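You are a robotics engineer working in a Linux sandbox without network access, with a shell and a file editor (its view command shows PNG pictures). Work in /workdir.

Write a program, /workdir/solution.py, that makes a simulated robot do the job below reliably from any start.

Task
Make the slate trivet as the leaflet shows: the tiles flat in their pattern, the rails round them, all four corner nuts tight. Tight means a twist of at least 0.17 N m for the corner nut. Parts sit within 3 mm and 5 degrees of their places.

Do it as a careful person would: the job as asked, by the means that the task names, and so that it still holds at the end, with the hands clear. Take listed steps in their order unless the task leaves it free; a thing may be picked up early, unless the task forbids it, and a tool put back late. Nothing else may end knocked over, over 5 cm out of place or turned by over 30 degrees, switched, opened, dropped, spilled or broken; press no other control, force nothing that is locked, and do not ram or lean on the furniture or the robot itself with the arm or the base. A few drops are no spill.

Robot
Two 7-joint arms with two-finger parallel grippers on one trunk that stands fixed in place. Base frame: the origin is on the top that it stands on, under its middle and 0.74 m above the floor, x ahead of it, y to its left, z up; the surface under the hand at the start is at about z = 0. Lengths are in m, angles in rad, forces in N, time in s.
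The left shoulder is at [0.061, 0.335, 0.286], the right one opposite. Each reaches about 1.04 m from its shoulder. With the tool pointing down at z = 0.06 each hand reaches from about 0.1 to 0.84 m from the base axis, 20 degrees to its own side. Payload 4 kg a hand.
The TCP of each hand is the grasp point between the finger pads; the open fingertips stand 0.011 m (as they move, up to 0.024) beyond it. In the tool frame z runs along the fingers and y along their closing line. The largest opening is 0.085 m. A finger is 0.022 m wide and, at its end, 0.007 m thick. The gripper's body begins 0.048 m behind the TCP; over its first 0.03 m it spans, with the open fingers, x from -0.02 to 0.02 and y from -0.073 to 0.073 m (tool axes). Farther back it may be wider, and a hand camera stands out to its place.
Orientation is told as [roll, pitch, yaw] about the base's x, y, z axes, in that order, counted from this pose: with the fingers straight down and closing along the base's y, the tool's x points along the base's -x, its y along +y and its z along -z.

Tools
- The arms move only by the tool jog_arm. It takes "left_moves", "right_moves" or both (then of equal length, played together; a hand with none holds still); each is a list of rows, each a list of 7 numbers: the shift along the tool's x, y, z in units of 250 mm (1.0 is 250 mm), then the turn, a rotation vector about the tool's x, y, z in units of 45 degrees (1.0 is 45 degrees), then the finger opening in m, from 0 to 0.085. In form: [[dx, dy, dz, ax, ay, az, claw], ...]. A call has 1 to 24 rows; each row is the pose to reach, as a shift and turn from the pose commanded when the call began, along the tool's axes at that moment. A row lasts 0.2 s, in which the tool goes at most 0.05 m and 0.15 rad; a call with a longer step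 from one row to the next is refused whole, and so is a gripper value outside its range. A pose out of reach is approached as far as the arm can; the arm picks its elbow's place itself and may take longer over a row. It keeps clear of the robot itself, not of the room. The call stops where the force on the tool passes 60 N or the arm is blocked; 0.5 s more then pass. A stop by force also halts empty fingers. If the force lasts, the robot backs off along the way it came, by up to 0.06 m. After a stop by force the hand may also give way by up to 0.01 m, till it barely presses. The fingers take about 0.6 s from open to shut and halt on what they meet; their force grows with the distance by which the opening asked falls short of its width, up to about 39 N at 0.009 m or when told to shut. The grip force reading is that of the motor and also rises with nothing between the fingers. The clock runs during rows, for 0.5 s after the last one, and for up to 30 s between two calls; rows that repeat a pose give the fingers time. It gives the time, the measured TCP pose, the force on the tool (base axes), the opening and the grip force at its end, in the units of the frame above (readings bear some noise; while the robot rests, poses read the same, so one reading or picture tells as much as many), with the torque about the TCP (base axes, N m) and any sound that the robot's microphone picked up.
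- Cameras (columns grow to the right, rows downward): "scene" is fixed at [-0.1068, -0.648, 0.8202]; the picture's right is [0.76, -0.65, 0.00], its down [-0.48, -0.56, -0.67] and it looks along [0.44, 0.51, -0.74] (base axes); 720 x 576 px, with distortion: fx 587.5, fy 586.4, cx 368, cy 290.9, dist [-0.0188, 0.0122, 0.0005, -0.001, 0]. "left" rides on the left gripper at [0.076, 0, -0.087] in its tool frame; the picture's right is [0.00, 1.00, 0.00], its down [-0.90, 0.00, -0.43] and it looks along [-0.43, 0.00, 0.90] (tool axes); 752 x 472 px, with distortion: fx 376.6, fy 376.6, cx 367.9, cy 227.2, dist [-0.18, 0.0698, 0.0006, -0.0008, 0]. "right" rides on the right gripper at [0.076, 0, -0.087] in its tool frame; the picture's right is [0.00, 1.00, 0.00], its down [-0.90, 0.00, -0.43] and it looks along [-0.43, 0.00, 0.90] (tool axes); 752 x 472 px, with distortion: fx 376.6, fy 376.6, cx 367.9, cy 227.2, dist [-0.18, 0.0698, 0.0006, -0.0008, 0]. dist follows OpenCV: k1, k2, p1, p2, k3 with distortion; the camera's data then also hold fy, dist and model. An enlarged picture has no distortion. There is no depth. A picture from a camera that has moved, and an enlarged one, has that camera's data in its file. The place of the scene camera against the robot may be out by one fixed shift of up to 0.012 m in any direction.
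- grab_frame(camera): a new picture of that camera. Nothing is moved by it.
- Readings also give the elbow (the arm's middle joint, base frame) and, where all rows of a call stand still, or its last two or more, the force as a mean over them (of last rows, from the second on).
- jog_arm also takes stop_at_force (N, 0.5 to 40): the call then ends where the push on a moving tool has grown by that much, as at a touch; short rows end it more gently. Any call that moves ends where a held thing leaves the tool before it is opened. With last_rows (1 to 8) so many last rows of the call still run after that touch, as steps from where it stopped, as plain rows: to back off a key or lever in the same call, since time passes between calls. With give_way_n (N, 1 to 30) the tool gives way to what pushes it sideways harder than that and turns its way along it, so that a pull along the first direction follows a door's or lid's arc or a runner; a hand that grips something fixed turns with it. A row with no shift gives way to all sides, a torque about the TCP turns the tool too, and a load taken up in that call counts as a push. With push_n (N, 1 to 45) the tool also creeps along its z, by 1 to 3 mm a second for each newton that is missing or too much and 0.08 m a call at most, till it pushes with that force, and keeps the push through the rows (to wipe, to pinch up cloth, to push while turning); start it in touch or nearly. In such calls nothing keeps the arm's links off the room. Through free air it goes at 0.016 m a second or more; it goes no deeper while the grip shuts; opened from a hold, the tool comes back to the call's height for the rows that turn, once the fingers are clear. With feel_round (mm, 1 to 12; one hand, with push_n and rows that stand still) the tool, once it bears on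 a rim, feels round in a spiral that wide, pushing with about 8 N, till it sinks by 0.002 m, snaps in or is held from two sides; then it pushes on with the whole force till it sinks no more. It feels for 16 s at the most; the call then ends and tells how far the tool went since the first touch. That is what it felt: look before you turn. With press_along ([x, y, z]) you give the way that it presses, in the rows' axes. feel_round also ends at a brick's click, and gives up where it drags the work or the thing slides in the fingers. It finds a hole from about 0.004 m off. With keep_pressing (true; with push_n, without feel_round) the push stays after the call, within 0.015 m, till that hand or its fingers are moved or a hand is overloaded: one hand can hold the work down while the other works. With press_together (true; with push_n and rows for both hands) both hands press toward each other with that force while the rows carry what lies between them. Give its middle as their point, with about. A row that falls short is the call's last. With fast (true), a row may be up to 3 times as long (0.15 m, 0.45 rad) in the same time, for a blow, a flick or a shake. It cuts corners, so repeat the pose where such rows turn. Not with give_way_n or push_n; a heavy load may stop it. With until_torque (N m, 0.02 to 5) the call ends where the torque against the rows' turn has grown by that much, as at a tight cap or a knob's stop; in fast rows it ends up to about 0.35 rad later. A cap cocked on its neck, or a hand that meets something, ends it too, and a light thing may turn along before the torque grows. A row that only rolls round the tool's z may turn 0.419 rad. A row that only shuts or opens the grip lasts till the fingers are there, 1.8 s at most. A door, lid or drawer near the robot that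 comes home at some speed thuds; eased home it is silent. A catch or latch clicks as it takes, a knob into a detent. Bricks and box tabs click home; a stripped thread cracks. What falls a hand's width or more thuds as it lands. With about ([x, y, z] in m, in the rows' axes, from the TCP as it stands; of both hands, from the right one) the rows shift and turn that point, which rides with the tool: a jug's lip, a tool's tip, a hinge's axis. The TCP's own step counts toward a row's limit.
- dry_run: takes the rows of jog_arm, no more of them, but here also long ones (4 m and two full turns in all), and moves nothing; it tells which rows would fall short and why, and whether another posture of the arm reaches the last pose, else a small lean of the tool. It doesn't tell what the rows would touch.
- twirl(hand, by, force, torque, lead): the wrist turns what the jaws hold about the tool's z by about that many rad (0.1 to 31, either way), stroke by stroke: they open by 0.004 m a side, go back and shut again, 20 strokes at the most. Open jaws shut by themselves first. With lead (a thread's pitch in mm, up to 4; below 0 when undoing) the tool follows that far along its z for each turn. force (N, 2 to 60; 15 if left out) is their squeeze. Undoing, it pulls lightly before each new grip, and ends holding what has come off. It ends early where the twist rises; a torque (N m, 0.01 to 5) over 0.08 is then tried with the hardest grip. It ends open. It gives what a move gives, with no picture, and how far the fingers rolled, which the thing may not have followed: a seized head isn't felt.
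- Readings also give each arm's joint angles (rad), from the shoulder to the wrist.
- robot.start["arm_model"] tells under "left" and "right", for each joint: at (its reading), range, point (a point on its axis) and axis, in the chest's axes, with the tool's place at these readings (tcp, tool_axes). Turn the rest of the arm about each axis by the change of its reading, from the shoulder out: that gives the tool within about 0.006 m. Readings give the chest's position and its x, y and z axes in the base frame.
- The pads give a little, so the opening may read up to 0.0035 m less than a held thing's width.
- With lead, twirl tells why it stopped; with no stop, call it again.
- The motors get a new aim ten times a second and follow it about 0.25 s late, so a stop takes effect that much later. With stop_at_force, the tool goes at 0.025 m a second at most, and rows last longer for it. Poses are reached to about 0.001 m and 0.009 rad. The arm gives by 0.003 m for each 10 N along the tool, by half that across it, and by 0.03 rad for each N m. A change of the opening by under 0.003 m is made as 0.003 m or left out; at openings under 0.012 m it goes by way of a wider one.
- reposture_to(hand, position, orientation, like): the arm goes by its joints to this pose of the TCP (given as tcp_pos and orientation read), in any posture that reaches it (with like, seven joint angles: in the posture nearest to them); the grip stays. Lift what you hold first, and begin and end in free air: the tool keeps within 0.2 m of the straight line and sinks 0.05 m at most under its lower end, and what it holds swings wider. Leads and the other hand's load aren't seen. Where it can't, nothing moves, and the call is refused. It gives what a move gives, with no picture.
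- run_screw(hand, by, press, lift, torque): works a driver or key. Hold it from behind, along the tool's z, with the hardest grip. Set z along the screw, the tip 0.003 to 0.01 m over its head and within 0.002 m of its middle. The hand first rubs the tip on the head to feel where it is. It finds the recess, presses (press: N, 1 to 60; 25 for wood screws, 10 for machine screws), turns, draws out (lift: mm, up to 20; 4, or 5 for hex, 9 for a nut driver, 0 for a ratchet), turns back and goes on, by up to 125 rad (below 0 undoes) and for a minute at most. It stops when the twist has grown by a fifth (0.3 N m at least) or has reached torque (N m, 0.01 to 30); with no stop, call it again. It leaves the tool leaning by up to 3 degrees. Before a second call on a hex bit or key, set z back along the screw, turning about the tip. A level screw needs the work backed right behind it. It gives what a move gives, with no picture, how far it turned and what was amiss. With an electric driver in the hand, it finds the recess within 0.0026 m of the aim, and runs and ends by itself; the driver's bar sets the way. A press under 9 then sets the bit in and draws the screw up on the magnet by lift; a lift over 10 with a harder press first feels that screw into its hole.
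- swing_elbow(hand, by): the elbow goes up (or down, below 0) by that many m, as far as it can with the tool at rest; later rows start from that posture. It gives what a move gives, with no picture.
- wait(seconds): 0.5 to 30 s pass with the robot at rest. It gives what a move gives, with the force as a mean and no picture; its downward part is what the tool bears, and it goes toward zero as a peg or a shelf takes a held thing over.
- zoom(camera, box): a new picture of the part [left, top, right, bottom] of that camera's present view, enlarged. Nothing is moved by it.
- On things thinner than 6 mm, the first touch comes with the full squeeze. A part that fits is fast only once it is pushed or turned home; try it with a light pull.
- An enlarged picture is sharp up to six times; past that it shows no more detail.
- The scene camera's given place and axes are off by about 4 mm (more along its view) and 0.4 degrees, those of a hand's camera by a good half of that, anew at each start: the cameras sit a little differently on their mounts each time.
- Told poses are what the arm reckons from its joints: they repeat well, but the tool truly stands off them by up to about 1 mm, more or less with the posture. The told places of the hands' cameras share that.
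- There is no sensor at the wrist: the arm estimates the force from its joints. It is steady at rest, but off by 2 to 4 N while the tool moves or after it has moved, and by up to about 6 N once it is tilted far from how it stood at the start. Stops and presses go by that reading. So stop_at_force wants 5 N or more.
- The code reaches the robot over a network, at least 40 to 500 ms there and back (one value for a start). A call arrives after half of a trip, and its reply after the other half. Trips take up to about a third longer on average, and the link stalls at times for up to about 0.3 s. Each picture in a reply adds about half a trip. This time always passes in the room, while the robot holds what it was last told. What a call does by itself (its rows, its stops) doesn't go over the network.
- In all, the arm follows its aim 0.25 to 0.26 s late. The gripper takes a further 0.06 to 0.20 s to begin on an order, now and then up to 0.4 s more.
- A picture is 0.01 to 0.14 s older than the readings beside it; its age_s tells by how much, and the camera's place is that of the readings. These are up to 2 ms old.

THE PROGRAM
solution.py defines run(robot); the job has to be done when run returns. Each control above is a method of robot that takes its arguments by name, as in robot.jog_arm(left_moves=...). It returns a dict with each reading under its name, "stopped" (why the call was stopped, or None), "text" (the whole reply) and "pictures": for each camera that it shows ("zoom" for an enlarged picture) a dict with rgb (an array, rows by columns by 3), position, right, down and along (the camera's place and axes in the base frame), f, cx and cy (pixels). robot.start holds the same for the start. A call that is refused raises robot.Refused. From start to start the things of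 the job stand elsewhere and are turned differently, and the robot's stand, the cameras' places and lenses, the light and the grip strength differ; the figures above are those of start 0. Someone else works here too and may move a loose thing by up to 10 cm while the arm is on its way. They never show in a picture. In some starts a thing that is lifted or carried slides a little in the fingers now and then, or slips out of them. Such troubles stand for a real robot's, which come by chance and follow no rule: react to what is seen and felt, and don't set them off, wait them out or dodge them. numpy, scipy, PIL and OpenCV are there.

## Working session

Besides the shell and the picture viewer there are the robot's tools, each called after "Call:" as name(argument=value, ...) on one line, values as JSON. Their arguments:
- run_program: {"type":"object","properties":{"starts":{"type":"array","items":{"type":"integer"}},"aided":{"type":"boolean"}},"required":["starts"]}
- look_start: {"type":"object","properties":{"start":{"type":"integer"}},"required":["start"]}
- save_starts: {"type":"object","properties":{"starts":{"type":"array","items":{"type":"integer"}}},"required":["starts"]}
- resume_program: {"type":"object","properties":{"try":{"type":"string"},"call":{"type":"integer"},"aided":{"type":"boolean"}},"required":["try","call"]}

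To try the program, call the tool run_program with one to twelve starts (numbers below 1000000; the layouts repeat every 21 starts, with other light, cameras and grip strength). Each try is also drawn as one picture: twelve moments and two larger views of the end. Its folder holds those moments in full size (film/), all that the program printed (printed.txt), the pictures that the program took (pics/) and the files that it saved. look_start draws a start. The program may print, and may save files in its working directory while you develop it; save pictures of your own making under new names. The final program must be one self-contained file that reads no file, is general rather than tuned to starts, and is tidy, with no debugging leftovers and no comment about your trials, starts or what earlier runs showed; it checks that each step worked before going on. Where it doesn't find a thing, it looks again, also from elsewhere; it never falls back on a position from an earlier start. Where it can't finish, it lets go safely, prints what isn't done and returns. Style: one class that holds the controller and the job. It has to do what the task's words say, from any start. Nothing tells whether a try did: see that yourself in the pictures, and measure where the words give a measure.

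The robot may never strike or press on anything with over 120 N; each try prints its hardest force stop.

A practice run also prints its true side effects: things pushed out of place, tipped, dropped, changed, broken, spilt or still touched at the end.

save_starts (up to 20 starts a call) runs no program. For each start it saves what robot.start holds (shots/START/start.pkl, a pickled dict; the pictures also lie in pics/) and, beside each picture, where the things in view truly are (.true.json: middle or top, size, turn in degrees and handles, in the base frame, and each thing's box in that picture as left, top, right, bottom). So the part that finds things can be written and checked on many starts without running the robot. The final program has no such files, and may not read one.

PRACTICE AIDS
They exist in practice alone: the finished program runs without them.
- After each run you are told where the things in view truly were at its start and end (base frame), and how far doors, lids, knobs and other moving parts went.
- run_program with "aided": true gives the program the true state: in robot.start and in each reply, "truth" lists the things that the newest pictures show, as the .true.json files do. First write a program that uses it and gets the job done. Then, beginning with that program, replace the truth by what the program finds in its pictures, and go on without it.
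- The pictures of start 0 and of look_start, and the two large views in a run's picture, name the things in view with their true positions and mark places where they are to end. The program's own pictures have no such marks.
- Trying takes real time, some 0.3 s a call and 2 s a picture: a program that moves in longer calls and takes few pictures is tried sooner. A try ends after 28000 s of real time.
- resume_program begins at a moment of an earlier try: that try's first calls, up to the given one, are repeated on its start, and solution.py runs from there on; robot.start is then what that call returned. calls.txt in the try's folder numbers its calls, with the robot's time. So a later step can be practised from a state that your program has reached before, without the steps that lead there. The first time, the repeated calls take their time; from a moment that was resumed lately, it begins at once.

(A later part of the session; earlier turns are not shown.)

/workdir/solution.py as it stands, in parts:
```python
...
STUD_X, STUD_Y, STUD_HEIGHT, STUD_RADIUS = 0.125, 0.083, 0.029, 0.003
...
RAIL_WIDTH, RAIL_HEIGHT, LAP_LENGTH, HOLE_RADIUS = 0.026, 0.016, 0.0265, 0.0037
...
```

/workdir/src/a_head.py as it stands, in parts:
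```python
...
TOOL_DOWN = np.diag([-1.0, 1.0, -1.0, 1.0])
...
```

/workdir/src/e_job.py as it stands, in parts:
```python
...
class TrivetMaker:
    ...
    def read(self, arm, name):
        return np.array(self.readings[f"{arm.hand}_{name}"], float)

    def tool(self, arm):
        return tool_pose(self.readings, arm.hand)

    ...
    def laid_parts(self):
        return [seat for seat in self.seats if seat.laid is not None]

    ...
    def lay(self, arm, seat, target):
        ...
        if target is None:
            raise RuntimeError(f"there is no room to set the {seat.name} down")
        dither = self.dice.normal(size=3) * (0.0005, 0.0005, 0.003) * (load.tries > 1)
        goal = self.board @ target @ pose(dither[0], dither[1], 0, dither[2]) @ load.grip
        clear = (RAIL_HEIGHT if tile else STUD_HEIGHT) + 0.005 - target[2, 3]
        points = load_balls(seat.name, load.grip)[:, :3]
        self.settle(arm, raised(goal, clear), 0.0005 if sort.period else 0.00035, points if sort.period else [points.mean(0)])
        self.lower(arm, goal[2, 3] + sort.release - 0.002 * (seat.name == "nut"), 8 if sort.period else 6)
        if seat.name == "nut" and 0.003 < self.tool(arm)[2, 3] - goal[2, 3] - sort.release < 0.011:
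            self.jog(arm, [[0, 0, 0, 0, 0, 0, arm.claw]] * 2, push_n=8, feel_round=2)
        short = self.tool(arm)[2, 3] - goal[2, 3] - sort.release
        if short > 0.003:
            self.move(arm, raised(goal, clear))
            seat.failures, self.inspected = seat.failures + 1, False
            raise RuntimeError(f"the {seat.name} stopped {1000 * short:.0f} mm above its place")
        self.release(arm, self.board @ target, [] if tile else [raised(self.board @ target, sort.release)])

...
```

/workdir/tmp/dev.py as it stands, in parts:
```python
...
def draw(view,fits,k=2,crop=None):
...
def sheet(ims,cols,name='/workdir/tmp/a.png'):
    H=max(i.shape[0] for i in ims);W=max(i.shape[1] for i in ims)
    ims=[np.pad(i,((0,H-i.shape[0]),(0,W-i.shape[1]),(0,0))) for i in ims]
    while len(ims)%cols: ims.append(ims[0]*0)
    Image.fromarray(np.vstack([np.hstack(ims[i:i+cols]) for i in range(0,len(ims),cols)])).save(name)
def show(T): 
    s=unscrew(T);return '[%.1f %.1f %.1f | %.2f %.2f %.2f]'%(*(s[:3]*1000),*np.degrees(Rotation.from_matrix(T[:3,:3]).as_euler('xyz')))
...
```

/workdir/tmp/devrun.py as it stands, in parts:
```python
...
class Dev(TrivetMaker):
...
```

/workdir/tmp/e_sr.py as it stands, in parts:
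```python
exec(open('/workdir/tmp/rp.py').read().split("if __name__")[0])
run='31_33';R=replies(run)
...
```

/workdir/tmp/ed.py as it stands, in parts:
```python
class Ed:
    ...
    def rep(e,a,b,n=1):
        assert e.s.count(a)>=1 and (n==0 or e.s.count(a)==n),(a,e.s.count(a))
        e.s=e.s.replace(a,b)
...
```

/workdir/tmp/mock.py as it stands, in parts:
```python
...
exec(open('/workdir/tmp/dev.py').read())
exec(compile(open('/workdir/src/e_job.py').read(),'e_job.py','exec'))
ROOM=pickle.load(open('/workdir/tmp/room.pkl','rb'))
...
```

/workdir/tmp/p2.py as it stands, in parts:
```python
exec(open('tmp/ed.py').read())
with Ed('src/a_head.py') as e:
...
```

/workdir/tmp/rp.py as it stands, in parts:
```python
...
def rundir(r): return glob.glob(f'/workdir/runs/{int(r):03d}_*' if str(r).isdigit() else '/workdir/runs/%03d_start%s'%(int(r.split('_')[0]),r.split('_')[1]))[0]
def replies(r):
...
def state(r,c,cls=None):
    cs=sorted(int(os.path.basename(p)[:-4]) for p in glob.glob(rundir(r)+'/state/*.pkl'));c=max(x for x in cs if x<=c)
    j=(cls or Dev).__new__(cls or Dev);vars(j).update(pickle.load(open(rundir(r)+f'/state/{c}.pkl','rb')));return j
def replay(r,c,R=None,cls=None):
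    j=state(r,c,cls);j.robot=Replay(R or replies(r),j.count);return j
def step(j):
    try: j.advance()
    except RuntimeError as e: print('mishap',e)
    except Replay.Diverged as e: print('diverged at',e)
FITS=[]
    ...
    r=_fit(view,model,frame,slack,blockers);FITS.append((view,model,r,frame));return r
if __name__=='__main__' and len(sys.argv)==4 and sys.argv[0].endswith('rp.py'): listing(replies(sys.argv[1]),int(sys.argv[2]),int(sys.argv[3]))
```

```bash
cd /workdir && for d in runs/02[4-9]_* runs/03*; do echo "== $d $(grep -c . $d/printed.txt) $(tail -1 $d/printed.txt)"; grep -v " laid\|nut tight\|is finished" $d/printed.txt | head -12; done 2>/dev/null | cut -c1-130 | grep -v "closer look"
```

```text
== runs/024_start23 21 AttributeError: Can't get local object 'run.<locals>.<lambda>'
Traceback (most recent call last):
  File "solution.py", line 2169, in run
    job.work()
    ~~~~~~~~^^
  File "solution.py", line 2116, in work
    self.persist(self.advance, lambda: self.progress() > reached)
    ~~~~~~~~~~~~^^^^^^^^^^^^^^^^^^^^^^^^^^^^^^^^^^^^^^^^^^^^^^^^^
  File "solution.py", line 2074, in persist
== runs/025_start23 11  1722.7 s  [685] the trivet is finished
== runs/026_start26 27  1694.5 s  [753] the trivet is finished
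  119.5 s  [43] the fingers met something on the way down to the long rail
  124.5 s  [48] the long rail isn't where it was
== runs/026_start32 29  1820.1 s  [811] the trivet is finished
  375.2 s  [235] the right hand has no clear way
  415.6 s  [264] the right hand has no clear way
  430.8 s  [272] it found no way there; nothing moved
  432.6 s  [274] it found no way there; nothing moved
== runs/026_start34 25   490.0 s  [310] not done: beige tile, black tile, black tile, grey tile, grey tile, short rail, short rail
   91.2 s  [34] the right hand has no clear way
  365.2 s  [252] the right hand has no clear way
  366.9 s  [253] the right hand has no clear way
  368.1 s  [254] the right hand has no clear way
  382.5 s  [261] the right hand has no clear way
  389.6 s  [263] the right hand has no clear way
  390.8 s  [264] the right hand has no clear way
  394.8 s  [265] the right hand has no clear way
  412.8 s  [280] the right hand has no clear way
  416.4 s  [282] the right hand has no clear way
  424.4 s  [283] the right hand has no clear way
  433.0 s  [284] the right hand has no clear way
== runs/026_start36 28  1768.5 s  [695] the trivet is finished
  351.9 s  [196] the right hand has no clear way
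== runs/026_start39 35  2104.4 s  [778] the trivet is finished
  559.9 s  [340] the grey tile slipped out of the left hand
  718.5 s  [442] the short rail slipped out of the right hand
  742.4 s  [458] the nut slipped out of the right hand
 1062.8 s  [534] the nut isn't tight yet (-4.7 mm above the rail)
 1348.3 s  [587] nut as tight as the hardest grip gets it
== runs/026_start41 35  1626.6 s  [724] the trivet is finished
  494.5 s  [336] the grey tile stopped 5 mm above its place
  497.4 s  [340] there is no room to set the grey tile down
  523.9 s  [359] the grey tile stopped 6 mm above its place
  526.9 s  [363] there is no room to set the grey tile down
  585.0 s  [402] the top of the grey tile isn't felt where it should be
  662.3 s  [459] the short rail is hemmed in
  689.3 s  [482] the short rail stopped 7 mm above its place
 1390.8 s  [662] the right hand has no clear way
 1393.2 s  [664] the right hand has no clear way
 1394.5 s  [665] the right hand has no clear way
== runs/027_start1 14   292.9 s  [182] turned upright
  119.5 s  [65] spoiled 2 at [ 0.44603011 -0.42724868  0.        ] yaw 1.4269938526281103
  119.5 s  [65] known [('nut', array([0.4667, 0.2656, 0.    ]), np.float64(-0.0)), ('nut', array([0.186 , 0.3459, 0.    ]), np.flo
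  121.4 s  [67] known [('nut', array([0.4667, 0.2656, 0.    ]), np.float64(-0.0)), ('nut', array([0.186 , 0.3459, 0.    ]), np.flo
  130.9 s  [72] known [('nut', array([0.4667, 0.2656, 0.    ]), np.float64(-0.0)), ('nut', array([0.186 , 0.3459, 0.    ]), np.flo
  165.5 s  [98] turned upright
  199.5 s  [123] spoiled 1 at [0.19807336 0.08402772 0.        ] yaw -0.6783548932562052
  199.5 s  [123] known [('nut', array([0.4667, 0.2656, 0.    ]), np.float64(-0.0)), ('nut', array([0.186 , 0.3459, 0.    ]), np.fl
  207.6 s  [126] known [('nut', array([0.4667, 0.2656, 0.    ]), np.float64(-0.0)), ('nut', array([0.186 , 0.3459, 0.    ]), np.fl
  218.9 s  [131] known [('nut', array([0.4667, 0.2656, 0.    ]), np.float64(-0.0)), ('nut', array([0.186 , 0.3459, 0.    ]), np.fl
  238.8 s  [147] the nut isn't where it was
  246.6 s  [151] known [('nut', array([0.4667, 0.2656, 0.    ]), np.float64(-0.0)), ('nut', array([0.186 , 0.3459, 0.    ]), np.fl
  248.6 s  [153] known [('nut', array([0.4667, 0.2656, 0.    ]), np.float64(-0.0)), ('nut', array([0.186 , 0.3459, 0.    ]), np.fl
== runs/028_start3 22   144.3 s  [73] too much has gone wrong with this step
  111.4 s  [42] no hand can get there
  113.9 s  [44] known []
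  116.2 s  [46] in hand: nut
  116.2 s  [46] NOT SEEN AS UPTURNED
  117.8 s  [47] known []
  118.6 s  [49] in hand: nut
  118.6 s  [49] NOT SEEN AS UPTURNED
  120.2 s  [50] known []
  121.0 s  [52] in hand: nut
  121.0 s  [52] NOT SEEN AS UPTURNED
  122.6 s  [53] known []
  123.5 s  [55] in hand: nut
== runs/028_start7 24   524.6 s  [274] turned upright
  195.6 s  [80] spoiled 2 at [ 0.55734508 -0.43307547  0.        ] yaw 1.5066531148651097
  195.6 s  [80] known []
  204.0 s  [85] known []
  206.8 s  [87] in hand: upturned nut
  206.8 s  [87] the nut in the fingers is upside down
  208.9 s  [88] known []
  211.7 s  [90] in hand: upturned nut
  250.4 s  [113] turned upright
  285.3 s  [136] spoiled 1 at [ 0.56038352 -0.45097275  0.        ] yaw 1.6527092490143906
  285.3 s  [136] known []
  287.7 s  [138] known [('tipped nut', array([ 0.5608, -0.4518, -0.    ]), -1.49)]
  305.1 s  [144] known []
== runs/029_start39 14  2132.6 s  [851] the trivet is finished
 1061.0 s  [532] the nut spins freely: it is upside down on its stud
 1086.2 s  [549] the fingers met something on the way down to the upturned nut
 1119.1 s  [575] the fingers met something on the way down to the upturned nut
== runs/030_start22 32  1571.3 s  [683] the trivet is finished
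  427.1 s  [272] the black tile isn't where it was
  590.7 s  [388] the short rail stopped 13 mm above its place
 1096.1 s  [551] the fingers did not close on the nut as they should
== runs/030_start24 32  1673.9 s  [730] the trivet is finished
  106.8 s  [43] the long rail slipped out of the right hand
  121.3 s  [50] the long rail isn't where it was
  265.6 s  [150] the green tile slipped out of the left hand
  283.0 s  [161] the green tile slipped out of the left hand
  449.1 s  [289] the left hand has no clear way
  464.8 s  [295] the beige tile isn't where it was
  945.2 s  [534] the nut slipped out of the right hand
== runs/030_start25 27  1677.0 s  [697] the trivet is finished
  608.5 s  [385] the left hand has no clear way
  615.0 s  [388] the left hand has no clear way
== runs/030_start27 38   694.7 s  [476] not done: black tile, grey tile, grey tile, short rail, short rail, nut, nut, nut, nut
  521.6 s  [353] the black tile isn't where it was
  530.4 s  [359] the black tile isn't where it was
  538.1 s  [364] the black tile isn't where it was
  544.2 s  [369] the black tile isn't where it was
  550.7 s  [374] the black tile isn't where it was
  557.6 s  [379] the black tile isn't where it was
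  564.5 s  [384] the black tile isn't where it was
  570.7 s  [389] the black tile isn't where it was
  577.5 s  [394] the black tile isn't where it was
  583.3 s  [399] the black tile isn't where it was
  590.4 s  [404] the black tile isn't where it was
  598.5 s  [409] the black tile isn't where it was
== runs/030_start29 28  1571.6 s  [689] the trivet is finished
 1308.6 s  [604] the fingers did not close on the nut as they should
== runs/030_start31 26  1585.1 s  [679] the trivet is finished
   99.6 s  [40] the long rail stopped 27 mm above its place
== runs/030_start49 37  1959.1 s  [790] the trivet is finished
  215.2 s  [102] the left hand has no clear way
  410.7 s  [219] the fingers did not close on the beige tile as they should
  630.0 s  [354] the left hand has no clear way
  636.0 s  [357] the left hand has no clear way
  651.0 s  [364] the left hand has no clear way
  654.9 s  [366] the left hand has no clear way
  658.3 s  [367] the left hand has no clear way
  832.6 s  [467] the short rail stopped 4 mm above its place
  846.4 s  [478] the short rail stopped 4 mm above its place
  848.9 s  [480] the end tiles may be in the short rail's way
== runs/030_start55 33  1786.9 s  [795] the trivet is finished
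  266.4 s  [164] the green tile stopped 7 mm above its place
  461.9 s  [304] the black tile slipped out of the right hand
  670.2 s  [440] the short rail stopped 4 mm above its place
  680.1 s  [449] the short rail stopped 4 mm above its place
  682.1 s  [451] the end tiles may be in the short rail's way
  739.9 s  [496] the short rail stopped 4 mm above its place
== runs/031_start33 62  1618.1 s  [787] not done: nut, nut
  586.2 s  [360] the short rail stopped 16 mm above its place
  606.1 s  [381] the short rail stopped 17 mm above its place
  608.6 s  [383] the end tiles may be in the short rail's way
  678.4 s  [435] the short rail stopped 17 mm above its place
  686.7 s  [443] the short rail stopped 17 mm above its place
  689.0 s  [445] the end tiles may be in the short rail's way
  737.9 s  [480] the short rail stopped 3 mm above its place
 1363.9 s  [677] the nut isn't where it was
 1371.3 s  [681] no hand can touch the nut
 1411.0 s  [698] the right hand has no clear way
== runs/031_start35 31  1692.0 s  [699] the trivet is finished
  142.8 s  [59] the long rail slipped out of the left hand
  499.3 s  [305] the black tile slipped out of the right hand
== runs/031_start37 25  1559.6 s  [670] the trivet is finished
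== runs/031_start38 31  1862.1 s  [713] the trivet is finished
  396.6 s  [225] the fingers did not close on the beige tile as they should
  613.7 s  [353] the left hand has no clear way
  618.5 s  [355] the right hand has no clear way
  623.1 s  [357] the right hand has no clear way
  628.8 s  [359] the right hand has no clear way
  644.8 s  [364] the grey tile isn't where it was
== runs/031_start40 25  1582.5 s  [661] the trivet is finished
== runs/031_start47 41  2160.8 s  [946] the trivet is finished
  184.8 s  [87] the long rail isn't where it was
  313.8 s  [172] the green tile slipped out of the left hand
  398.7 s  [238] the beige tile slipped out of the left hand
  565.1 s  [347] the beige tile slipped out of the left hand
  924.1 s  [575] the short rail stopped 6 mm above its place
  926.3 s  [577] the end tiles may be in the short rail's way
  998.6 s  [626] the nut slipped out of the left hand
 1036.5 s  [638] the upturned nut isn't where it was
 1321.0 s  [707] the nut slipped out of the left hand
 1600.1 s  [790] the nut slipped out of the left hand
== runs/031_start48 25  1451.9 s  [620] the trivet is finished
== runs/031_start53 29  1728.4 s  [708] the trivet is finished
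  114.4 s  [37] the right hand has no clear way
 1414.1 s  [606] the nut slipped out of the right hand
 1441.8 s  [618] the fingers did not close on the nut as they should
 1447.2 s  [622] the nut isn't where it was
== runs/031_start60 25  1514.6 s  [648] the trivet is finished
== runs/031_start62 27  1623.0 s  [682] the trivet is finished
  117.0 s  [54] the long rail slipped out of the right hand
 1088.5 s  [524] the nut slipped out of the right hand
== runs/032_start33 7  1822.8 s  [790] the trivet is finished
```

```bash
cd /workdir && cat > tmp/p3.py <<'E'
exec(open('tmp/ed.py').read())
with Ed('src/e_job.py') as e:
    e.rep('''        if seat.name == "nut" and 0.003 < self.tool(arm)[2, 3] - goal[2, 3] - sort.release < 0.011:
''','''        on_studs = STUD_HEIGHT - target[2, 3] - RAIL_HEIGHT / 2 * (seat.name == "short rail")
        if not tile and abs(self.tool(arm)[2, 3] - goal[2, 3] - on_studs) < 0.004:
''')
E
python tmp/p3.py && ./build.sh tmp/devrun.py && echo /workdir/runs/031_start33/state/351.pkl > tmp/resume.txt && cat >> solution.py <<'E'


_advance = Dev.advance
def _limited(self):
    if all(seat.done for seat in self.seats if seat.name == "short rail"):
        raise SystemExit
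    return _advance(self)
Dev.advance = _limited
E
tail -5 solution.py
```

```text
2336 solution.py
def _limited(self):
    if all(seat.done for seat in self.seats if seat.name == "short rail"):
        raise SystemExit
    return _advance(self)
Dev.advance = _limited
```

Call:
resume_program(try="runs/031_start33", call=351)

```text
start 33: the program ran to its end; ended at 658 s after 62 calls; force stops 0; side effects: none; picture: runs/033_start33/film.png
truly, at the start (base frame, m): trivet board middle [0.402, -0.14, 0.025], turned -89.0 degrees; long rail middle [0.141, -0.13, 0.008], turned 92.0 degrees; short rail middle [0.35, 0.057, 0.008], turned 0.0 degrees; long rail middle [0.234, -0.173, 0.008], turned -89.0 degrees; short rail middle [0.402, -0.336, 0.008], turned 4.0 degrees; orange square tile middle [0.258, 0.119, 0.006], turned 153.0 degrees; orange square tile middle [0.146, -0.582, 0.006], turned 97.0 degrees; green square tile middle [0.283, -0.418, 0.006], turned -102.0 degrees; green square tile middle [0.225, 0.329, 0.006], turned 150.0 degrees; beige corner tile middle [0.569, 0.242, 0.006], turned -99.0 degrees; beige corner tile middle [0.325, -0.508, 0.006], turned -105.0 degrees; beige corner tile middle [0.457, -0.432, 0.006], turned -68.0 degrees; beige corner tile middle [0.393, 0.136, 0.006], turned -104.0 degrees; black end tile middle [0.46, -0.533, 0.006], turned 72.0 degrees; grey end tile middle [0.268, 0.206, 0.006], turned -65.0 degrees; grey end tile middle [0.517, 0.111, 0.006], turned -178.0 degrees
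truly, at the end (base frame, m): trivet board middle [0.402, -0.14, 0.025], turned -89.0 degrees; long rail middle [0.485, -0.139, 0.028], turned 91.0 degrees; short rail middle [0.4, -0.015, 0.028], turned 1.0 degrees; long rail middle [0.319, -0.141, 0.028], turned -89.0 degrees; short rail middle [0.404, -0.265, 0.028], turned 1.0 degrees; orange square tile middle [0.367, -0.141, 0.026], turned 136.0 degrees; orange square tile middle [0.435, -0.14, 0.026], turned 46.0 degrees; green square tile middle [0.403, -0.176, 0.026], turned -134.0 degrees; green square tile middle [0.401, -0.105, 0.026], turned 46.0 degrees; beige corner tile middle [0.439, -0.103, 0.026], turned -179.0 degrees; beige corner tile middle [0.44, -0.176, 0.026], turned 91.0 degrees; beige corner tile middle [0.365, -0.178, 0.026], turned 1.0 degrees; beige corner tile middle [0.364, -0.104, 0.026], turned -89.0 degrees; black end tile middle [0.438, -0.23, 0.026], turned 91.0 degrees; grey end tile middle [0.435, -0.051, 0.026], turned -89.0 degrees; grey end tile middle [0.368, -0.231, 0.026], turned 91.0 degrees
  602.0 s  [370] short rail laid, 2.1 mm and 0.3 degrees off
  604.2 s  [372] the black tile needs a closer look
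  614.6 s  [381] black tile laid, 0.9 mm and 0.2 degrees off
  637.8 s  [395] the short rail stopped 3 mm above its place
  657.6 s  [413] short rail laid, 0.5 mm and 0.3 degrees off
```

```bash
cd /workdir && python tmp/rp.py 33_33 352 413 | cut -c1-330 | grep -v "grab"
```

```text
352 578.4 jog_ l 5  [390.5 -16.5 94.0 | -0.11 0.23 0.57] op 0.0260 gf 26 F [-0.8  1.3  0.7] Tz -0.07  
354 580.3 jog_ l 1  [391.1 -17.6 85.1 | 0.11 0.52 1.09] op 0.0260 gf 26 F [ 2.3 -2.   4.1] Tz -0.10  
356 581.9 jog_ l 2  [390.7 -17.3 84.5 | 0.00 0.52 1.09] op 0.0260 gf 26 F [ 0.9 -1.4  1.5] Tz -0.06  
358 583.5 jog_ l 2  [391.5 -17.4 84.5 | -0.00 0.52 0.57] op 0.0260 gf 26 F [-0.9 -1.5  1.8] Tz -0.13  
360 585.1 jog_ l 2  [390.9 -17.4 85.4 | 0.00 0.40 1.03] op 0.0260 gf 26 F [-1.5 -2.4 -0.2] Tz -0.21  
362 587.3 jog_ l 6 {'stop_at_force': 8} [391.1 -16.7 71.9 | 0.00 0.52 1.03] op 0.0260 gf 26 F [-0.4 -0.8  2.5] Tz -0.07 stopped in row 5 (left hand): the force on the tool changed by as much as was asked; the commanded pose now lies on the row's line, as far along as the tool got 
363 594.2 jog_ l 2 {'push_n': 8, 'feel_round': 2} [389.9 -14.6 55.7 | -1.09 -0.80 1.03] op 0.0260 gf 25 F [-1.8 -2.2  5. ] Tz -0.07 stopped in row 2 (left hand): it sank and bears again, or is held from two sides; the commanded pose is now the measured one 
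364 595.4 jog_ l 1  [389.9 -14.5 55.5 | -1.09 -0.80 1.03] op 0.0328 gf 0 F [-1.1 -1.5  3.7] Tz -0.13  
365 596.6 jog_ l 2  [389.8 -14.2 125.7 | -1.20 -0.92 1.03] op 0.0328 gf 0 F [-1.7 -2.   1.2] Tz -0.20  
367 599.0 jog_ l 4  [401.9 -14.9 69.9 | 0.00 -0.11 15.81] op 0.0139 gf 0 F [-0.2  0.   3.9] Tz -0.14  
368 600.8 jog_ l 5 {'stop_at_force': 12} [401.7 -15.1 60.3 | -0.00 -0.11 15.70] op 0.0139 gf 0 F [-1.3 -0.3  3.2] Tz -0.03 stopped in row 5 (left hand): the force on the tool changed by as much as was asked; the commanded pose now lies on the row's line, as far along as the tool got 
369 602.0 jog_ l 2  [436.5 -4.2 98.6 | -0.11 0.00 15.81] op 0.0139 gf 0 F [-0.7 -1.5  1. ] Tz -0.14  
371 604.2 jog_ l 4  [420.9 -138.7 138.8 | 0.11 0.17 8.48] op 0.0852 gf 0 F [-2.  -1.5  2.6] Tz -0.07  
373 606.8 jog_ l 3  [402.7 -44.2 95.6 | -0.11 0.00 8.59] op 0.0136 gf 0 F [-0.2 -2.4  0.4] Tz -0.08  
375 608.6 jog_ l 2  [367.0 -49.9 66.8 | 0.11 0.00 8.59] op 0.0136 gf 0 F [-1.5 -0.1  1.5] Tz -0.20  
376 610.3 jog_ l 5 {'stop_at_force': 6} [367.4 -50.1 56.1 | 0.11 0.11 8.59] op 0.0136 gf 0 F [ 0.2 -1.4  3.7] Tz -0.21 stopped in row 4 (left hand): the force on the tool changed by as much as was asked; the commanded pose now lies on the row's line, as far along as the tool got 
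377 611.5 jog_ l 2  [367.1 -50.9 56.1 | 0.11 -0.11 8.59] op 0.0136 gf 0 F [ 1.7 -0.6  7.2] Tz -0.18  
378 612.4 jog_ l 1  [366.4 -52.6 56.3 | -0.00 -0.11 8.59] op 0.0136 gf 0 F [ 2.7 -0.7  8.3] Tz -0.21  
379 613.4 jog_ l 1  [365.9 -52.8 56.3 | -0.00 -0.11 8.59] op 0.0136 gf 0 F [ 2.7 -1.4  7.5] Tz -0.20  
380 614.6 jog_ l 2  [398.6 -47.0 94.6 | -0.00 0.17 8.59] op 0.0136 gf 0 F [-2.2 -0.9  0.2] Tz -0.13  
382 616.7 jog_ l 3  [421.6 -141.4 139.1 | 0.52 0.11 0.57] op 0.0852 gf 0 F [-1.9  0.1  1.4] Tz -0.12  
384 620.9 jog_ l 10  [431.8 123.6 348.4 | -0.40 0.00 36.21] op 0.0852 gf 0 F [ 2.7 -2.9  1.6] Tz -0.31  
385 625.2 jog_ r 18  [410.9 -336.0 101.5 | 0.11 -0.29 -175.33] op 0.0559 gf 0 F [-1.3 -0.2  0.4] Tz 0.00  
387 627.1 jog_ r 2  [413.0 -335.9 53.4 | 0.11 -0.40 -175.50] op 0.0420 gf 0 F [-1.3  0.3  1.1] Tz 0.08  
388 628.9 jog_ r 5 {'stop_at_force': 8} [412.4 -335.4 31.2 | 0.00 -0.40 -175.50] op 0.0420 gf 0 F [-1.2 -1.6  0.8] Tz 0.09  
389 630.8 jog_ r 1  [412.6 -335.4 31.6 | 0.06 -0.29 -175.50] op 0.0260 gf 26 F [-0.9 -1.5  1.1] Tz 0.04  
390 632.3 jog_ r 4  [413.2 -265.7 94.8 | 0.00 0.11 -179.79] op 0.0260 gf 26 F [ 0.3 -1.2 -0.4] Tz -0.21  
392 634.1 jog_ r 1  [413.7 -265.9 85.0 | 0.11 -0.52 -179.11] op 0.0260 gf 26 F [-0.3 -1.  -1. ] Tz -0.13  
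394 636.8 jog_ r 6 {'stop_at_force': 8} [413.3 -265.0 59.2 | 0.11 -0.63 -179.22] op 0.0260 gf 26 F [-3.  -0.5  1.7] Tz 0.07 stopped in row 6 (right hand): the force on the tool changed by as much as was asked; the commanded pose now lies on the row's line, as far along as the tool got 
395 637.8 jog_ r 1  [413.5 -265.4 85.1 | 0.11 -0.52 -179.11] op 0.0260 gf 26 F [-1.8 -0.6  0.5] Tz 0.02  
396 639.1 wait r 0 {'seconds': 0.5} [413.5 -265.4 84.9 | 0.11 -0.52 -179.22] op 0.0260 gf 26 F [-1.8 -0.5  0.8] Tz -0.08  
397 640.1 jog_ r 1  [413.2 -265.5 93.9 | 0.11 -0.52 -179.22] op 0.0260 gf 26 F [-1.6 -0.9 -0.5] Tz -0.21  
398 641.1 jog_ r 1  [413.1 -265.4 94.4 | 0.11 -0.52 -179.22] op 0.0260 gf 26 F [-1.5 -0.8 -0.4] Tz -0.20  
400 642.9 jog_ r 1  [414.2 -265.3 84.6 | 0.11 -0.52 -179.11] op 0.0260 gf 26 F [-0.5 -0.4  0.7] Tz 0.21  
402 644.5 jog_ r 2  [414.1 -265.2 84.5 | 0.11 -0.40 -179.22] op 0.0260 gf 26 F [-1.9 -1.3  0.9] Tz 0.19  
404 646.1 jog_ r 2  [413.9 -264.8 83.9 | 0.17 -0.97 -179.16] op 0.0260 gf 26 F [-1.9 -0.7  0.4] Tz -0.08  
406 648.6 jog_ r 6 {'stop_at_force': 8} [414.5 -265.0 56.0 | 0.11 -0.97 -179.28] op 0.0260 gf 26 F [-1.7 -0.5  1.6] Tz -0.01  
407 649.8 jog_ r 1  [414.5 -265.0 56.1 | 0.11 -0.97 -179.28] op 0.0328 gf 0 F [-1.9 -0.6  1.3] Tz 0.00  
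408 651.7 jog_ r 2  [414.1 -264.3 125.5 | 0.17 -0.97 -179.28] op 0.0328 gf 0 F [-0.4 -0.4  1.4] Tz -0.09  
410 654.6 jog_ r 6  [403.3 -265.0 70.0 | 0.17 -0.17 -149.20] op 0.0139 gf 0 F [-1.7 -1.5  0.9] Tz -0.08  
411 656.4 jog_ r 5 {'stop_at_force': 12} [403.9 -264.8 60.4 | 0.17 -0.11 -149.31] op 0.0139 gf 0 F [-1.2 -1.2  1.1] Tz -0.02 stopped in row 5 (right hand): the force on the tool changed by as much as was asked; the commanded pose now lies on the row's line, as far along as the tool got 
412 657.6 jog_ r 2  [373.4 -282.8 99.2 | 0.17 0.11 -149.31] op 0.0139 gf 0 F [-1.4  0.3  0.1] Tz -0.02  
```

```bash
cd /workdir && cat > tmp/e_sr2.py <<'E'
exec(open('/workdir/tmp/rp.py').read().split("if __name__")[0])
run='31_33';R=replies(run)
for p in sorted(glob.glob(rundir(run)+'/state/*.pkl'),key=lambda p:int(os.path.basename(p)[:-4])):
    c=int(os.path.basename(p)[:-4])
    if c>530: break
    j=state(run,c);print(c,j.active.hand[0],show(j.board),show(j.tool(j.active)@TOOL_DOWN))
j=state(run,351)
for s in j.laid_parts(): print(s.name,show(s.laid),(1000*(s.laid-s.frame)[:2,3]).round(1))
for a in j.arms: print(show(a.mount),a.offsets.round(4).tolist())
j=replay(run,351,R);FITS.clear();step(j)
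v,m,r,f=FITS[-1];sheet([draw(v,[r],2)],1)
E
python tmp/e_sr2.py
```

```text
35 r [401.8 -140.9 20.0 | 0.00 0.00 90.90] [303.8 -681.3 279.6 | 0.23 0.02 56.23]
42 r [401.8 -140.9 20.0 | 0.00 0.00 90.90] [233.0 -112.9 29.5 | 0.00 -0.06 -89.38]
55 r [401.8 -140.6 20.1 | 0.31 -0.02 90.90] [317.2 -81.5 122.7 | -0.53 -0.07 -89.27]
60 r [401.9 -140.8 20.0 | 0.18 -0.19 90.89] [310.1 -174.7 100.4 | -0.21 -0.28 -104.02]
65 r [401.9 -140.8 20.0 | 0.18 -0.19 90.89] [139.4 -69.5 29.3 | -0.11 0.17 -88.29]
80 r [402.0 -141.1 19.9 | -0.30 0.07 90.94] [483.3 -79.6 121.8 | 0.12 -0.02 -88.86]
85 r [401.7 -141.0 19.7 | -0.19 -0.00 90.93] [476.1 -172.4 100.7 | 0.17 0.13 -103.92]
90 r [401.7 -141.0 19.7 | -0.19 -0.00 90.93] [258.1 119.0 22.8 | -0.23 0.00 -116.88]
100 r [401.8 -140.9 19.5 | -0.04 0.10 90.91] [367.2 -140.9 113.1 | 0.03 0.15 -134.27]
106 r [401.8 -140.9 19.5 | -0.04 0.10 90.91] [146.7 -581.7 23.8 | -0.23 -0.29 -173.43]
114 r [401.5 -140.8 19.5 | -0.16 -0.08 90.85] [434.8 -144.6 115.2 | -0.30 -0.04 135.78]
121 r [401.3 -141.0 19.4 | -0.02 -0.01 90.86] [409.8 -117.6 94.3 | 0.16 0.14 135.76]
127 r [401.6 -140.9 19.4 | -0.05 -0.05 90.88] [409.7 -116.9 94.6 | 0.13 -0.05 135.79]
132 r [401.6 -140.9 19.4 | -0.05 -0.05 90.88] [284.6 -419.1 25.7 | 0.06 -14.50 167.88]
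141 r [401.8 -140.4 19.6 | -0.14 -0.01 90.90] [391.1 -191.8 116.6 | -0.31 -14.35 135.86]
148 r [401.5 -140.8 19.3 | 0.03 -0.00 90.88] [377.0 -151.9 94.4 | -0.16 -0.03 136.05]
153 l [401.5 -140.8 19.3 | 0.03 -0.00 90.88] [229.8 326.5 26.0 | 0.23 -28.53 149.77]
162 l [401.8 -140.7 19.6 | -0.06 0.14 90.79] [386.5 -94.2 116.4 | -0.19 -28.65 45.94]
167 l [401.9 -140.6 19.7 | 0.08 0.12 90.69] [425.5 -80.7 94.0 | -0.14 -0.12 45.99]
172 l [401.9 -140.6 19.7 | 0.08 0.12 90.69] [382.9 152.7 24.0 | 0.00 0.00 30.48]
180 l [401.6 -140.6 19.2 | 0.05 0.10 90.70] [365.3 -46.4 115.3 | -0.05 0.28 45.74]
186 l [401.8 -140.9 19.5 | -0.06 0.08 90.76] [375.3 -67.5 93.7 | 0.00 -0.05 45.77]
191 l [401.8 -140.9 19.5 | -0.06 0.08 90.76] [557.9 258.1 24.0 | 0.17 -0.23 -143.87]
201 l [401.5 -140.7 19.7 | -0.01 0.13 90.65] [434.7 -46.8 115.3 | -0.02 0.01 135.64]
207 l [401.7 -140.7 19.7 | 0.01 0.13 90.63] [424.1 -67.6 94.2 | -0.02 0.00 135.64]
212 r [401.7 -140.7 19.7 | 0.01 0.13 90.63] [438.3 -425.6 23.6 | -0.11 -0.11 67.21]
223 r [401.5 -140.1 18.3 | -0.33 -0.21 90.92] [367.2 -233.7 112.0 | -0.31 0.03 135.62]
229 r [401.9 -140.8 20.1 | -0.03 0.28 90.79] [326.6 -164.9 92.3 | -0.07 0.01 135.64]
234 r [401.9 -140.8 20.1 | -0.03 0.28 90.79] [314.0 -490.6 24.2 | -0.23 0.11 30.19]
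243 r [401.4 -141.0 18.9 | -0.09 -0.07 90.94] [438.8 -232.9 114.1 | 0.02 0.15 -133.94]
250 r [401.4 -140.9 19.2 | -0.04 0.04 90.94] [425.4 -214.5 93.8 | -0.01 0.13 -133.96]
255 r [401.4 -140.9 19.2 | -0.04 0.04 90.94] [459.4 -534.0 24.4 | 0.00 -0.17 162.03]
263 r [401.7 -140.9 19.6 | -0.39 -0.07 90.96] [437.1 -247.8 115.7 | 0.19 0.44 -178.83]
269 r [401.2 -140.7 19.6 | -0.07 0.02 90.93] [438.4 -195.3 103.6 | -0.49 0.02 90.96]
274 r [401.2 -140.7 19.6 | -0.07 0.02 90.93] [201.9 -380.7 27.1 | -0.23 -28.82 146.91]
282 r [401.5 -141.0 19.2 | -0.53 0.02 91.07] [370.8 -31.9 118.0 | -0.06 -28.69 -178.90]
289 r [401.8 -141.0 20.2 | 0.07 0.05 90.83] [363.3 -85.9 102.7 | 0.81 0.04 -89.00]
295 r [402.7 -141.5 18.2 | -0.35 0.02 90.90] [364.1 -85.8 94.4 | 0.01 0.16 -88.95]
300 r [402.7 -141.5 18.2 | -0.35 0.02 90.90] [517.5 109.8 25.1 | -0.23 0.11 -88.01]
314 r [401.3 -140.7 19.1 | -0.16 0.06 90.86] [367.7 -248.8 114.4 | -0.08 0.21 -179.34]
319 r [401.5 -139.8 18.6 | -0.25 -0.30 91.09] [367.1 -196.4 103.0 | -0.24 0.12 91.01]
324 l [401.5 -139.8 18.6 | -0.25 -0.30 91.09] [270.0 207.6 27.1 | 0.11 -14.55 -155.62]
336 l [401.8 -140.4 19.4 | -0.34 0.00 90.55] [437.4 -32.4 117.3 | 0.05 -14.30 -179.24]
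343 l [401.5 -141.0 19.2 | -0.20 0.10 90.35] [434.9 -14.2 102.5 | -0.55 -0.01 90.59]
346 l [402.3 -140.7 18.8 | -0.06 0.13 90.57] [421.3 -138.6 139.4 | -0.10 -0.35 8.14]
351 l [402.3 -140.7 18.8 | -0.06 0.13 90.57] [339.6 57.1 31.7 | 0.00 0.00 -0.40]
363 l [402.8 -142.3 18.5 | 0.27 -0.00 90.72] [392.1 -17.5 94.4 | -0.11 0.52 1.09]
383 l [402.7 -142.2 18.5 | 0.27 -0.01 90.69] [391.6 -17.5 93.6 | 0.00 0.40 0.86]
384 l [402.7 -142.2 18.5 | 0.27 -0.01 90.69] [391.4 -17.7 93.5 | 0.06 0.40 0.86]
391 l [402.7 -142.2 18.5 | 0.27 -0.01 90.69] [235.4 55.7 101.1 | -0.09 0.39 -2.59]
393 l [402.3 -141.0 18.7 | -0.16 0.13 90.47] [385.0 -21.3 94.0 | 0.21 -0.09 57.57]
398 l [402.1 -140.9 18.1 | -0.24 -0.02 90.55] [365.0 -15.2 101.3 | -0.26 0.09 90.62]
403 l [402.2 -140.8 18.0 | -0.24 -0.07 90.57] [365.0 -15.4 101.2 | -0.29 0.10 90.63]
405 l [401.6 -140.8 18.8 | -0.23 -0.05 90.45] [444.9 -15.9 94.5 | 0.21 -0.11 75.70]
410 l [401.3 -140.8 19.1 | -0.28 0.06 90.43] [434.7 -15.3 102.7 | -0.26 0.03 90.39]
412 l [402.1 -140.8 18.9 | -0.04 -0.04 90.59] [420.2 -145.9 139.0 | 0.16 0.14 -15.63]
414 l [402.3 -140.2 19.0 | -0.03 -0.04 90.60] [472.5 -219.9 94.6 | 0.13 0.05 14.54]
416 l [402.2 -140.9 19.0 | 0.01 -0.07 90.60] [421.3 -145.7 140.3 | -0.01 0.12 -15.43]
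418 l [402.5 -140.0 19.2 | 0.01 -0.02 90.60] [469.1 -211.9 94.7 | 0.06 -0.02 29.48]
420 l [402.2 -140.8 18.9 | -0.01 -0.01 90.56] [421.4 -134.3 139.8 | 0.01 0.11 16.50]
425 l [402.2 -140.8 18.9 | -0.01 -0.01 90.56] [236.0 55.2 32.3 | 0.23 -0.11 -2.58]
437 l [402.4 -141.8 18.4 | -0.00 0.16 90.47] [391.4 -16.7 95.8 | -0.29 0.40 0.52]
445 l [402.3 -141.7 18.6 | 0.02 0.13 90.45] [390.0 -17.6 95.0 | -0.17 0.40 0.97]
446 l [402.3 -141.7 18.6 | 0.02 0.13 90.45] [390.0 -17.5 95.0 | -0.11 0.40 0.97]
453 l [402.3 -141.7 18.6 | 0.02 0.13 90.45] [278.1 109.2 102.0 | 0.27 0.27 15.12]
455 l [402.4 -141.2 18.8 | 0.01 0.10 90.48] [394.4 -34.6 94.5 | 0.18 0.03 30.09]
460 l [402.3 -140.9 18.3 | -0.09 -0.02 90.58] [365.2 -16.4 102.1 | 0.15 0.26 90.24]
462 l [401.8 -140.8 18.8 | -0.18 0.07 90.52] [444.8 -16.5 94.6 | 0.13 0.16 75.34]
467 l [401.6 -140.8 18.9 | -0.30 0.11 90.53] [435.0 -14.5 102.5 | -0.35 0.04 90.80]
469 l [401.8 -140.7 19.0 | -0.25 0.22 90.57] [380.9 -143.8 140.0 | 0.11 -0.01 -171.54]
474 l [401.8 -140.7 19.0 | -0.25 0.22 90.57] [297.5 115.1 32.1 | 0.00 0.00 -165.01]
482 l [401.5 -141.1 19.3 | -0.11 0.03 90.60] [409.9 -16.4 94.0 | 0.23 -0.29 -179.39]
498 l [401.5 -141.3 19.3 | -0.10 0.05 90.56] [409.7 -16.0 126.3 | 0.20 -0.43 -179.38]
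505 l [401.7 -141.4 18.9 | -0.11 0.11 90.63] [364.8 -14.5 99.8 | 0.17 0.29 -179.44]
507 l [401.9 -140.9 18.7 | -0.22 0.18 90.53] [381.4 -141.7 140.0 | 0.19 0.25 -179.42]
512 r [401.9 -140.9 18.7 | -0.22 0.18 90.53] [413.0 -335.4 32.2 | 0.00 0.00 -175.73]
521 r [401.3 -140.8 19.0 | -0.06 0.16 90.75] [413.7 -265.6 126.5 | -0.04 0.06 -179.32]
528 r [401.4 -140.4 18.4 | -0.02 -0.02 90.76] [364.6 -265.1 99.0 | 0.36 0.06 -179.31]
long rail [1.5 83.9 0.0 | 0.00 0.00 -0.01] [1.5 0.9]
long rail [0.4 -83.6 0.0 | 0.00 0.00 -179.72] [ 0.4 -0.6]
orange tile [-0.1 34.5 0.0 | 0.00 0.00 45.11] [-0.1 -0.5]
orange tile [0.6 -33.6 0.0 | 0.00 0.00 -134.85] [0.6 1.4]
green tile [35.7 0.7 0.0 | 0.00 0.00 45.15] [0.7 0.7]
green tile [-34.7 -0.1 0.0 | 0.00 0.00 -134.76] [ 0.3 -0.1]
beige tile [47.1 46.8 0.0 | 0.00 0.00 -179.72] [0.3 0.1]
beige tile [46.9 -46.8 0.0 | 0.00 0.00 89.86] [ 0.1 -0.1]
beige tile [-45.4 -47.1 0.0 | 0.00 0.00 0.40] [ 1.4 -0.3]
beige tile [-46.4 46.7 0.0 | 0.00 0.00 -90.13] [ 0.4 -0.1]
black tile [91.4 36.5 0.0 | 0.00 0.00 -0.13] [0.9 0.5]
black tile [-89.4 -35.6 0.0 | 0.00 0.00 -179.65] [1.1 0.4]
grey tile [90.5 -34.5 0.0 | 0.00 0.00 -0.06] [-0.   0.5]
grey tile [-89.7 34.5 0.0 | 0.00 0.00 -179.73] [ 0.8 -0.5]
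[1.3 0.6 -1.8 | 0.02 0.07 0.03] [[0.0003, 0.0021], [-0.0001, -0.0005], [-0.0005, -0.0004], [0.0005, 0.0002], [-0.0001, -0.0013], [0.0, 0.0]]
[-2.0 1.6 -2.2 | -0.23 0.02 0.04] [[-0.0006, 0.001], [-0.0006, -0.0006], [-0.0001, -0.0001], [0.0008, 0.0005], [0.0004, -0.001], [0.0, 0.0]]
diverged at 361
```

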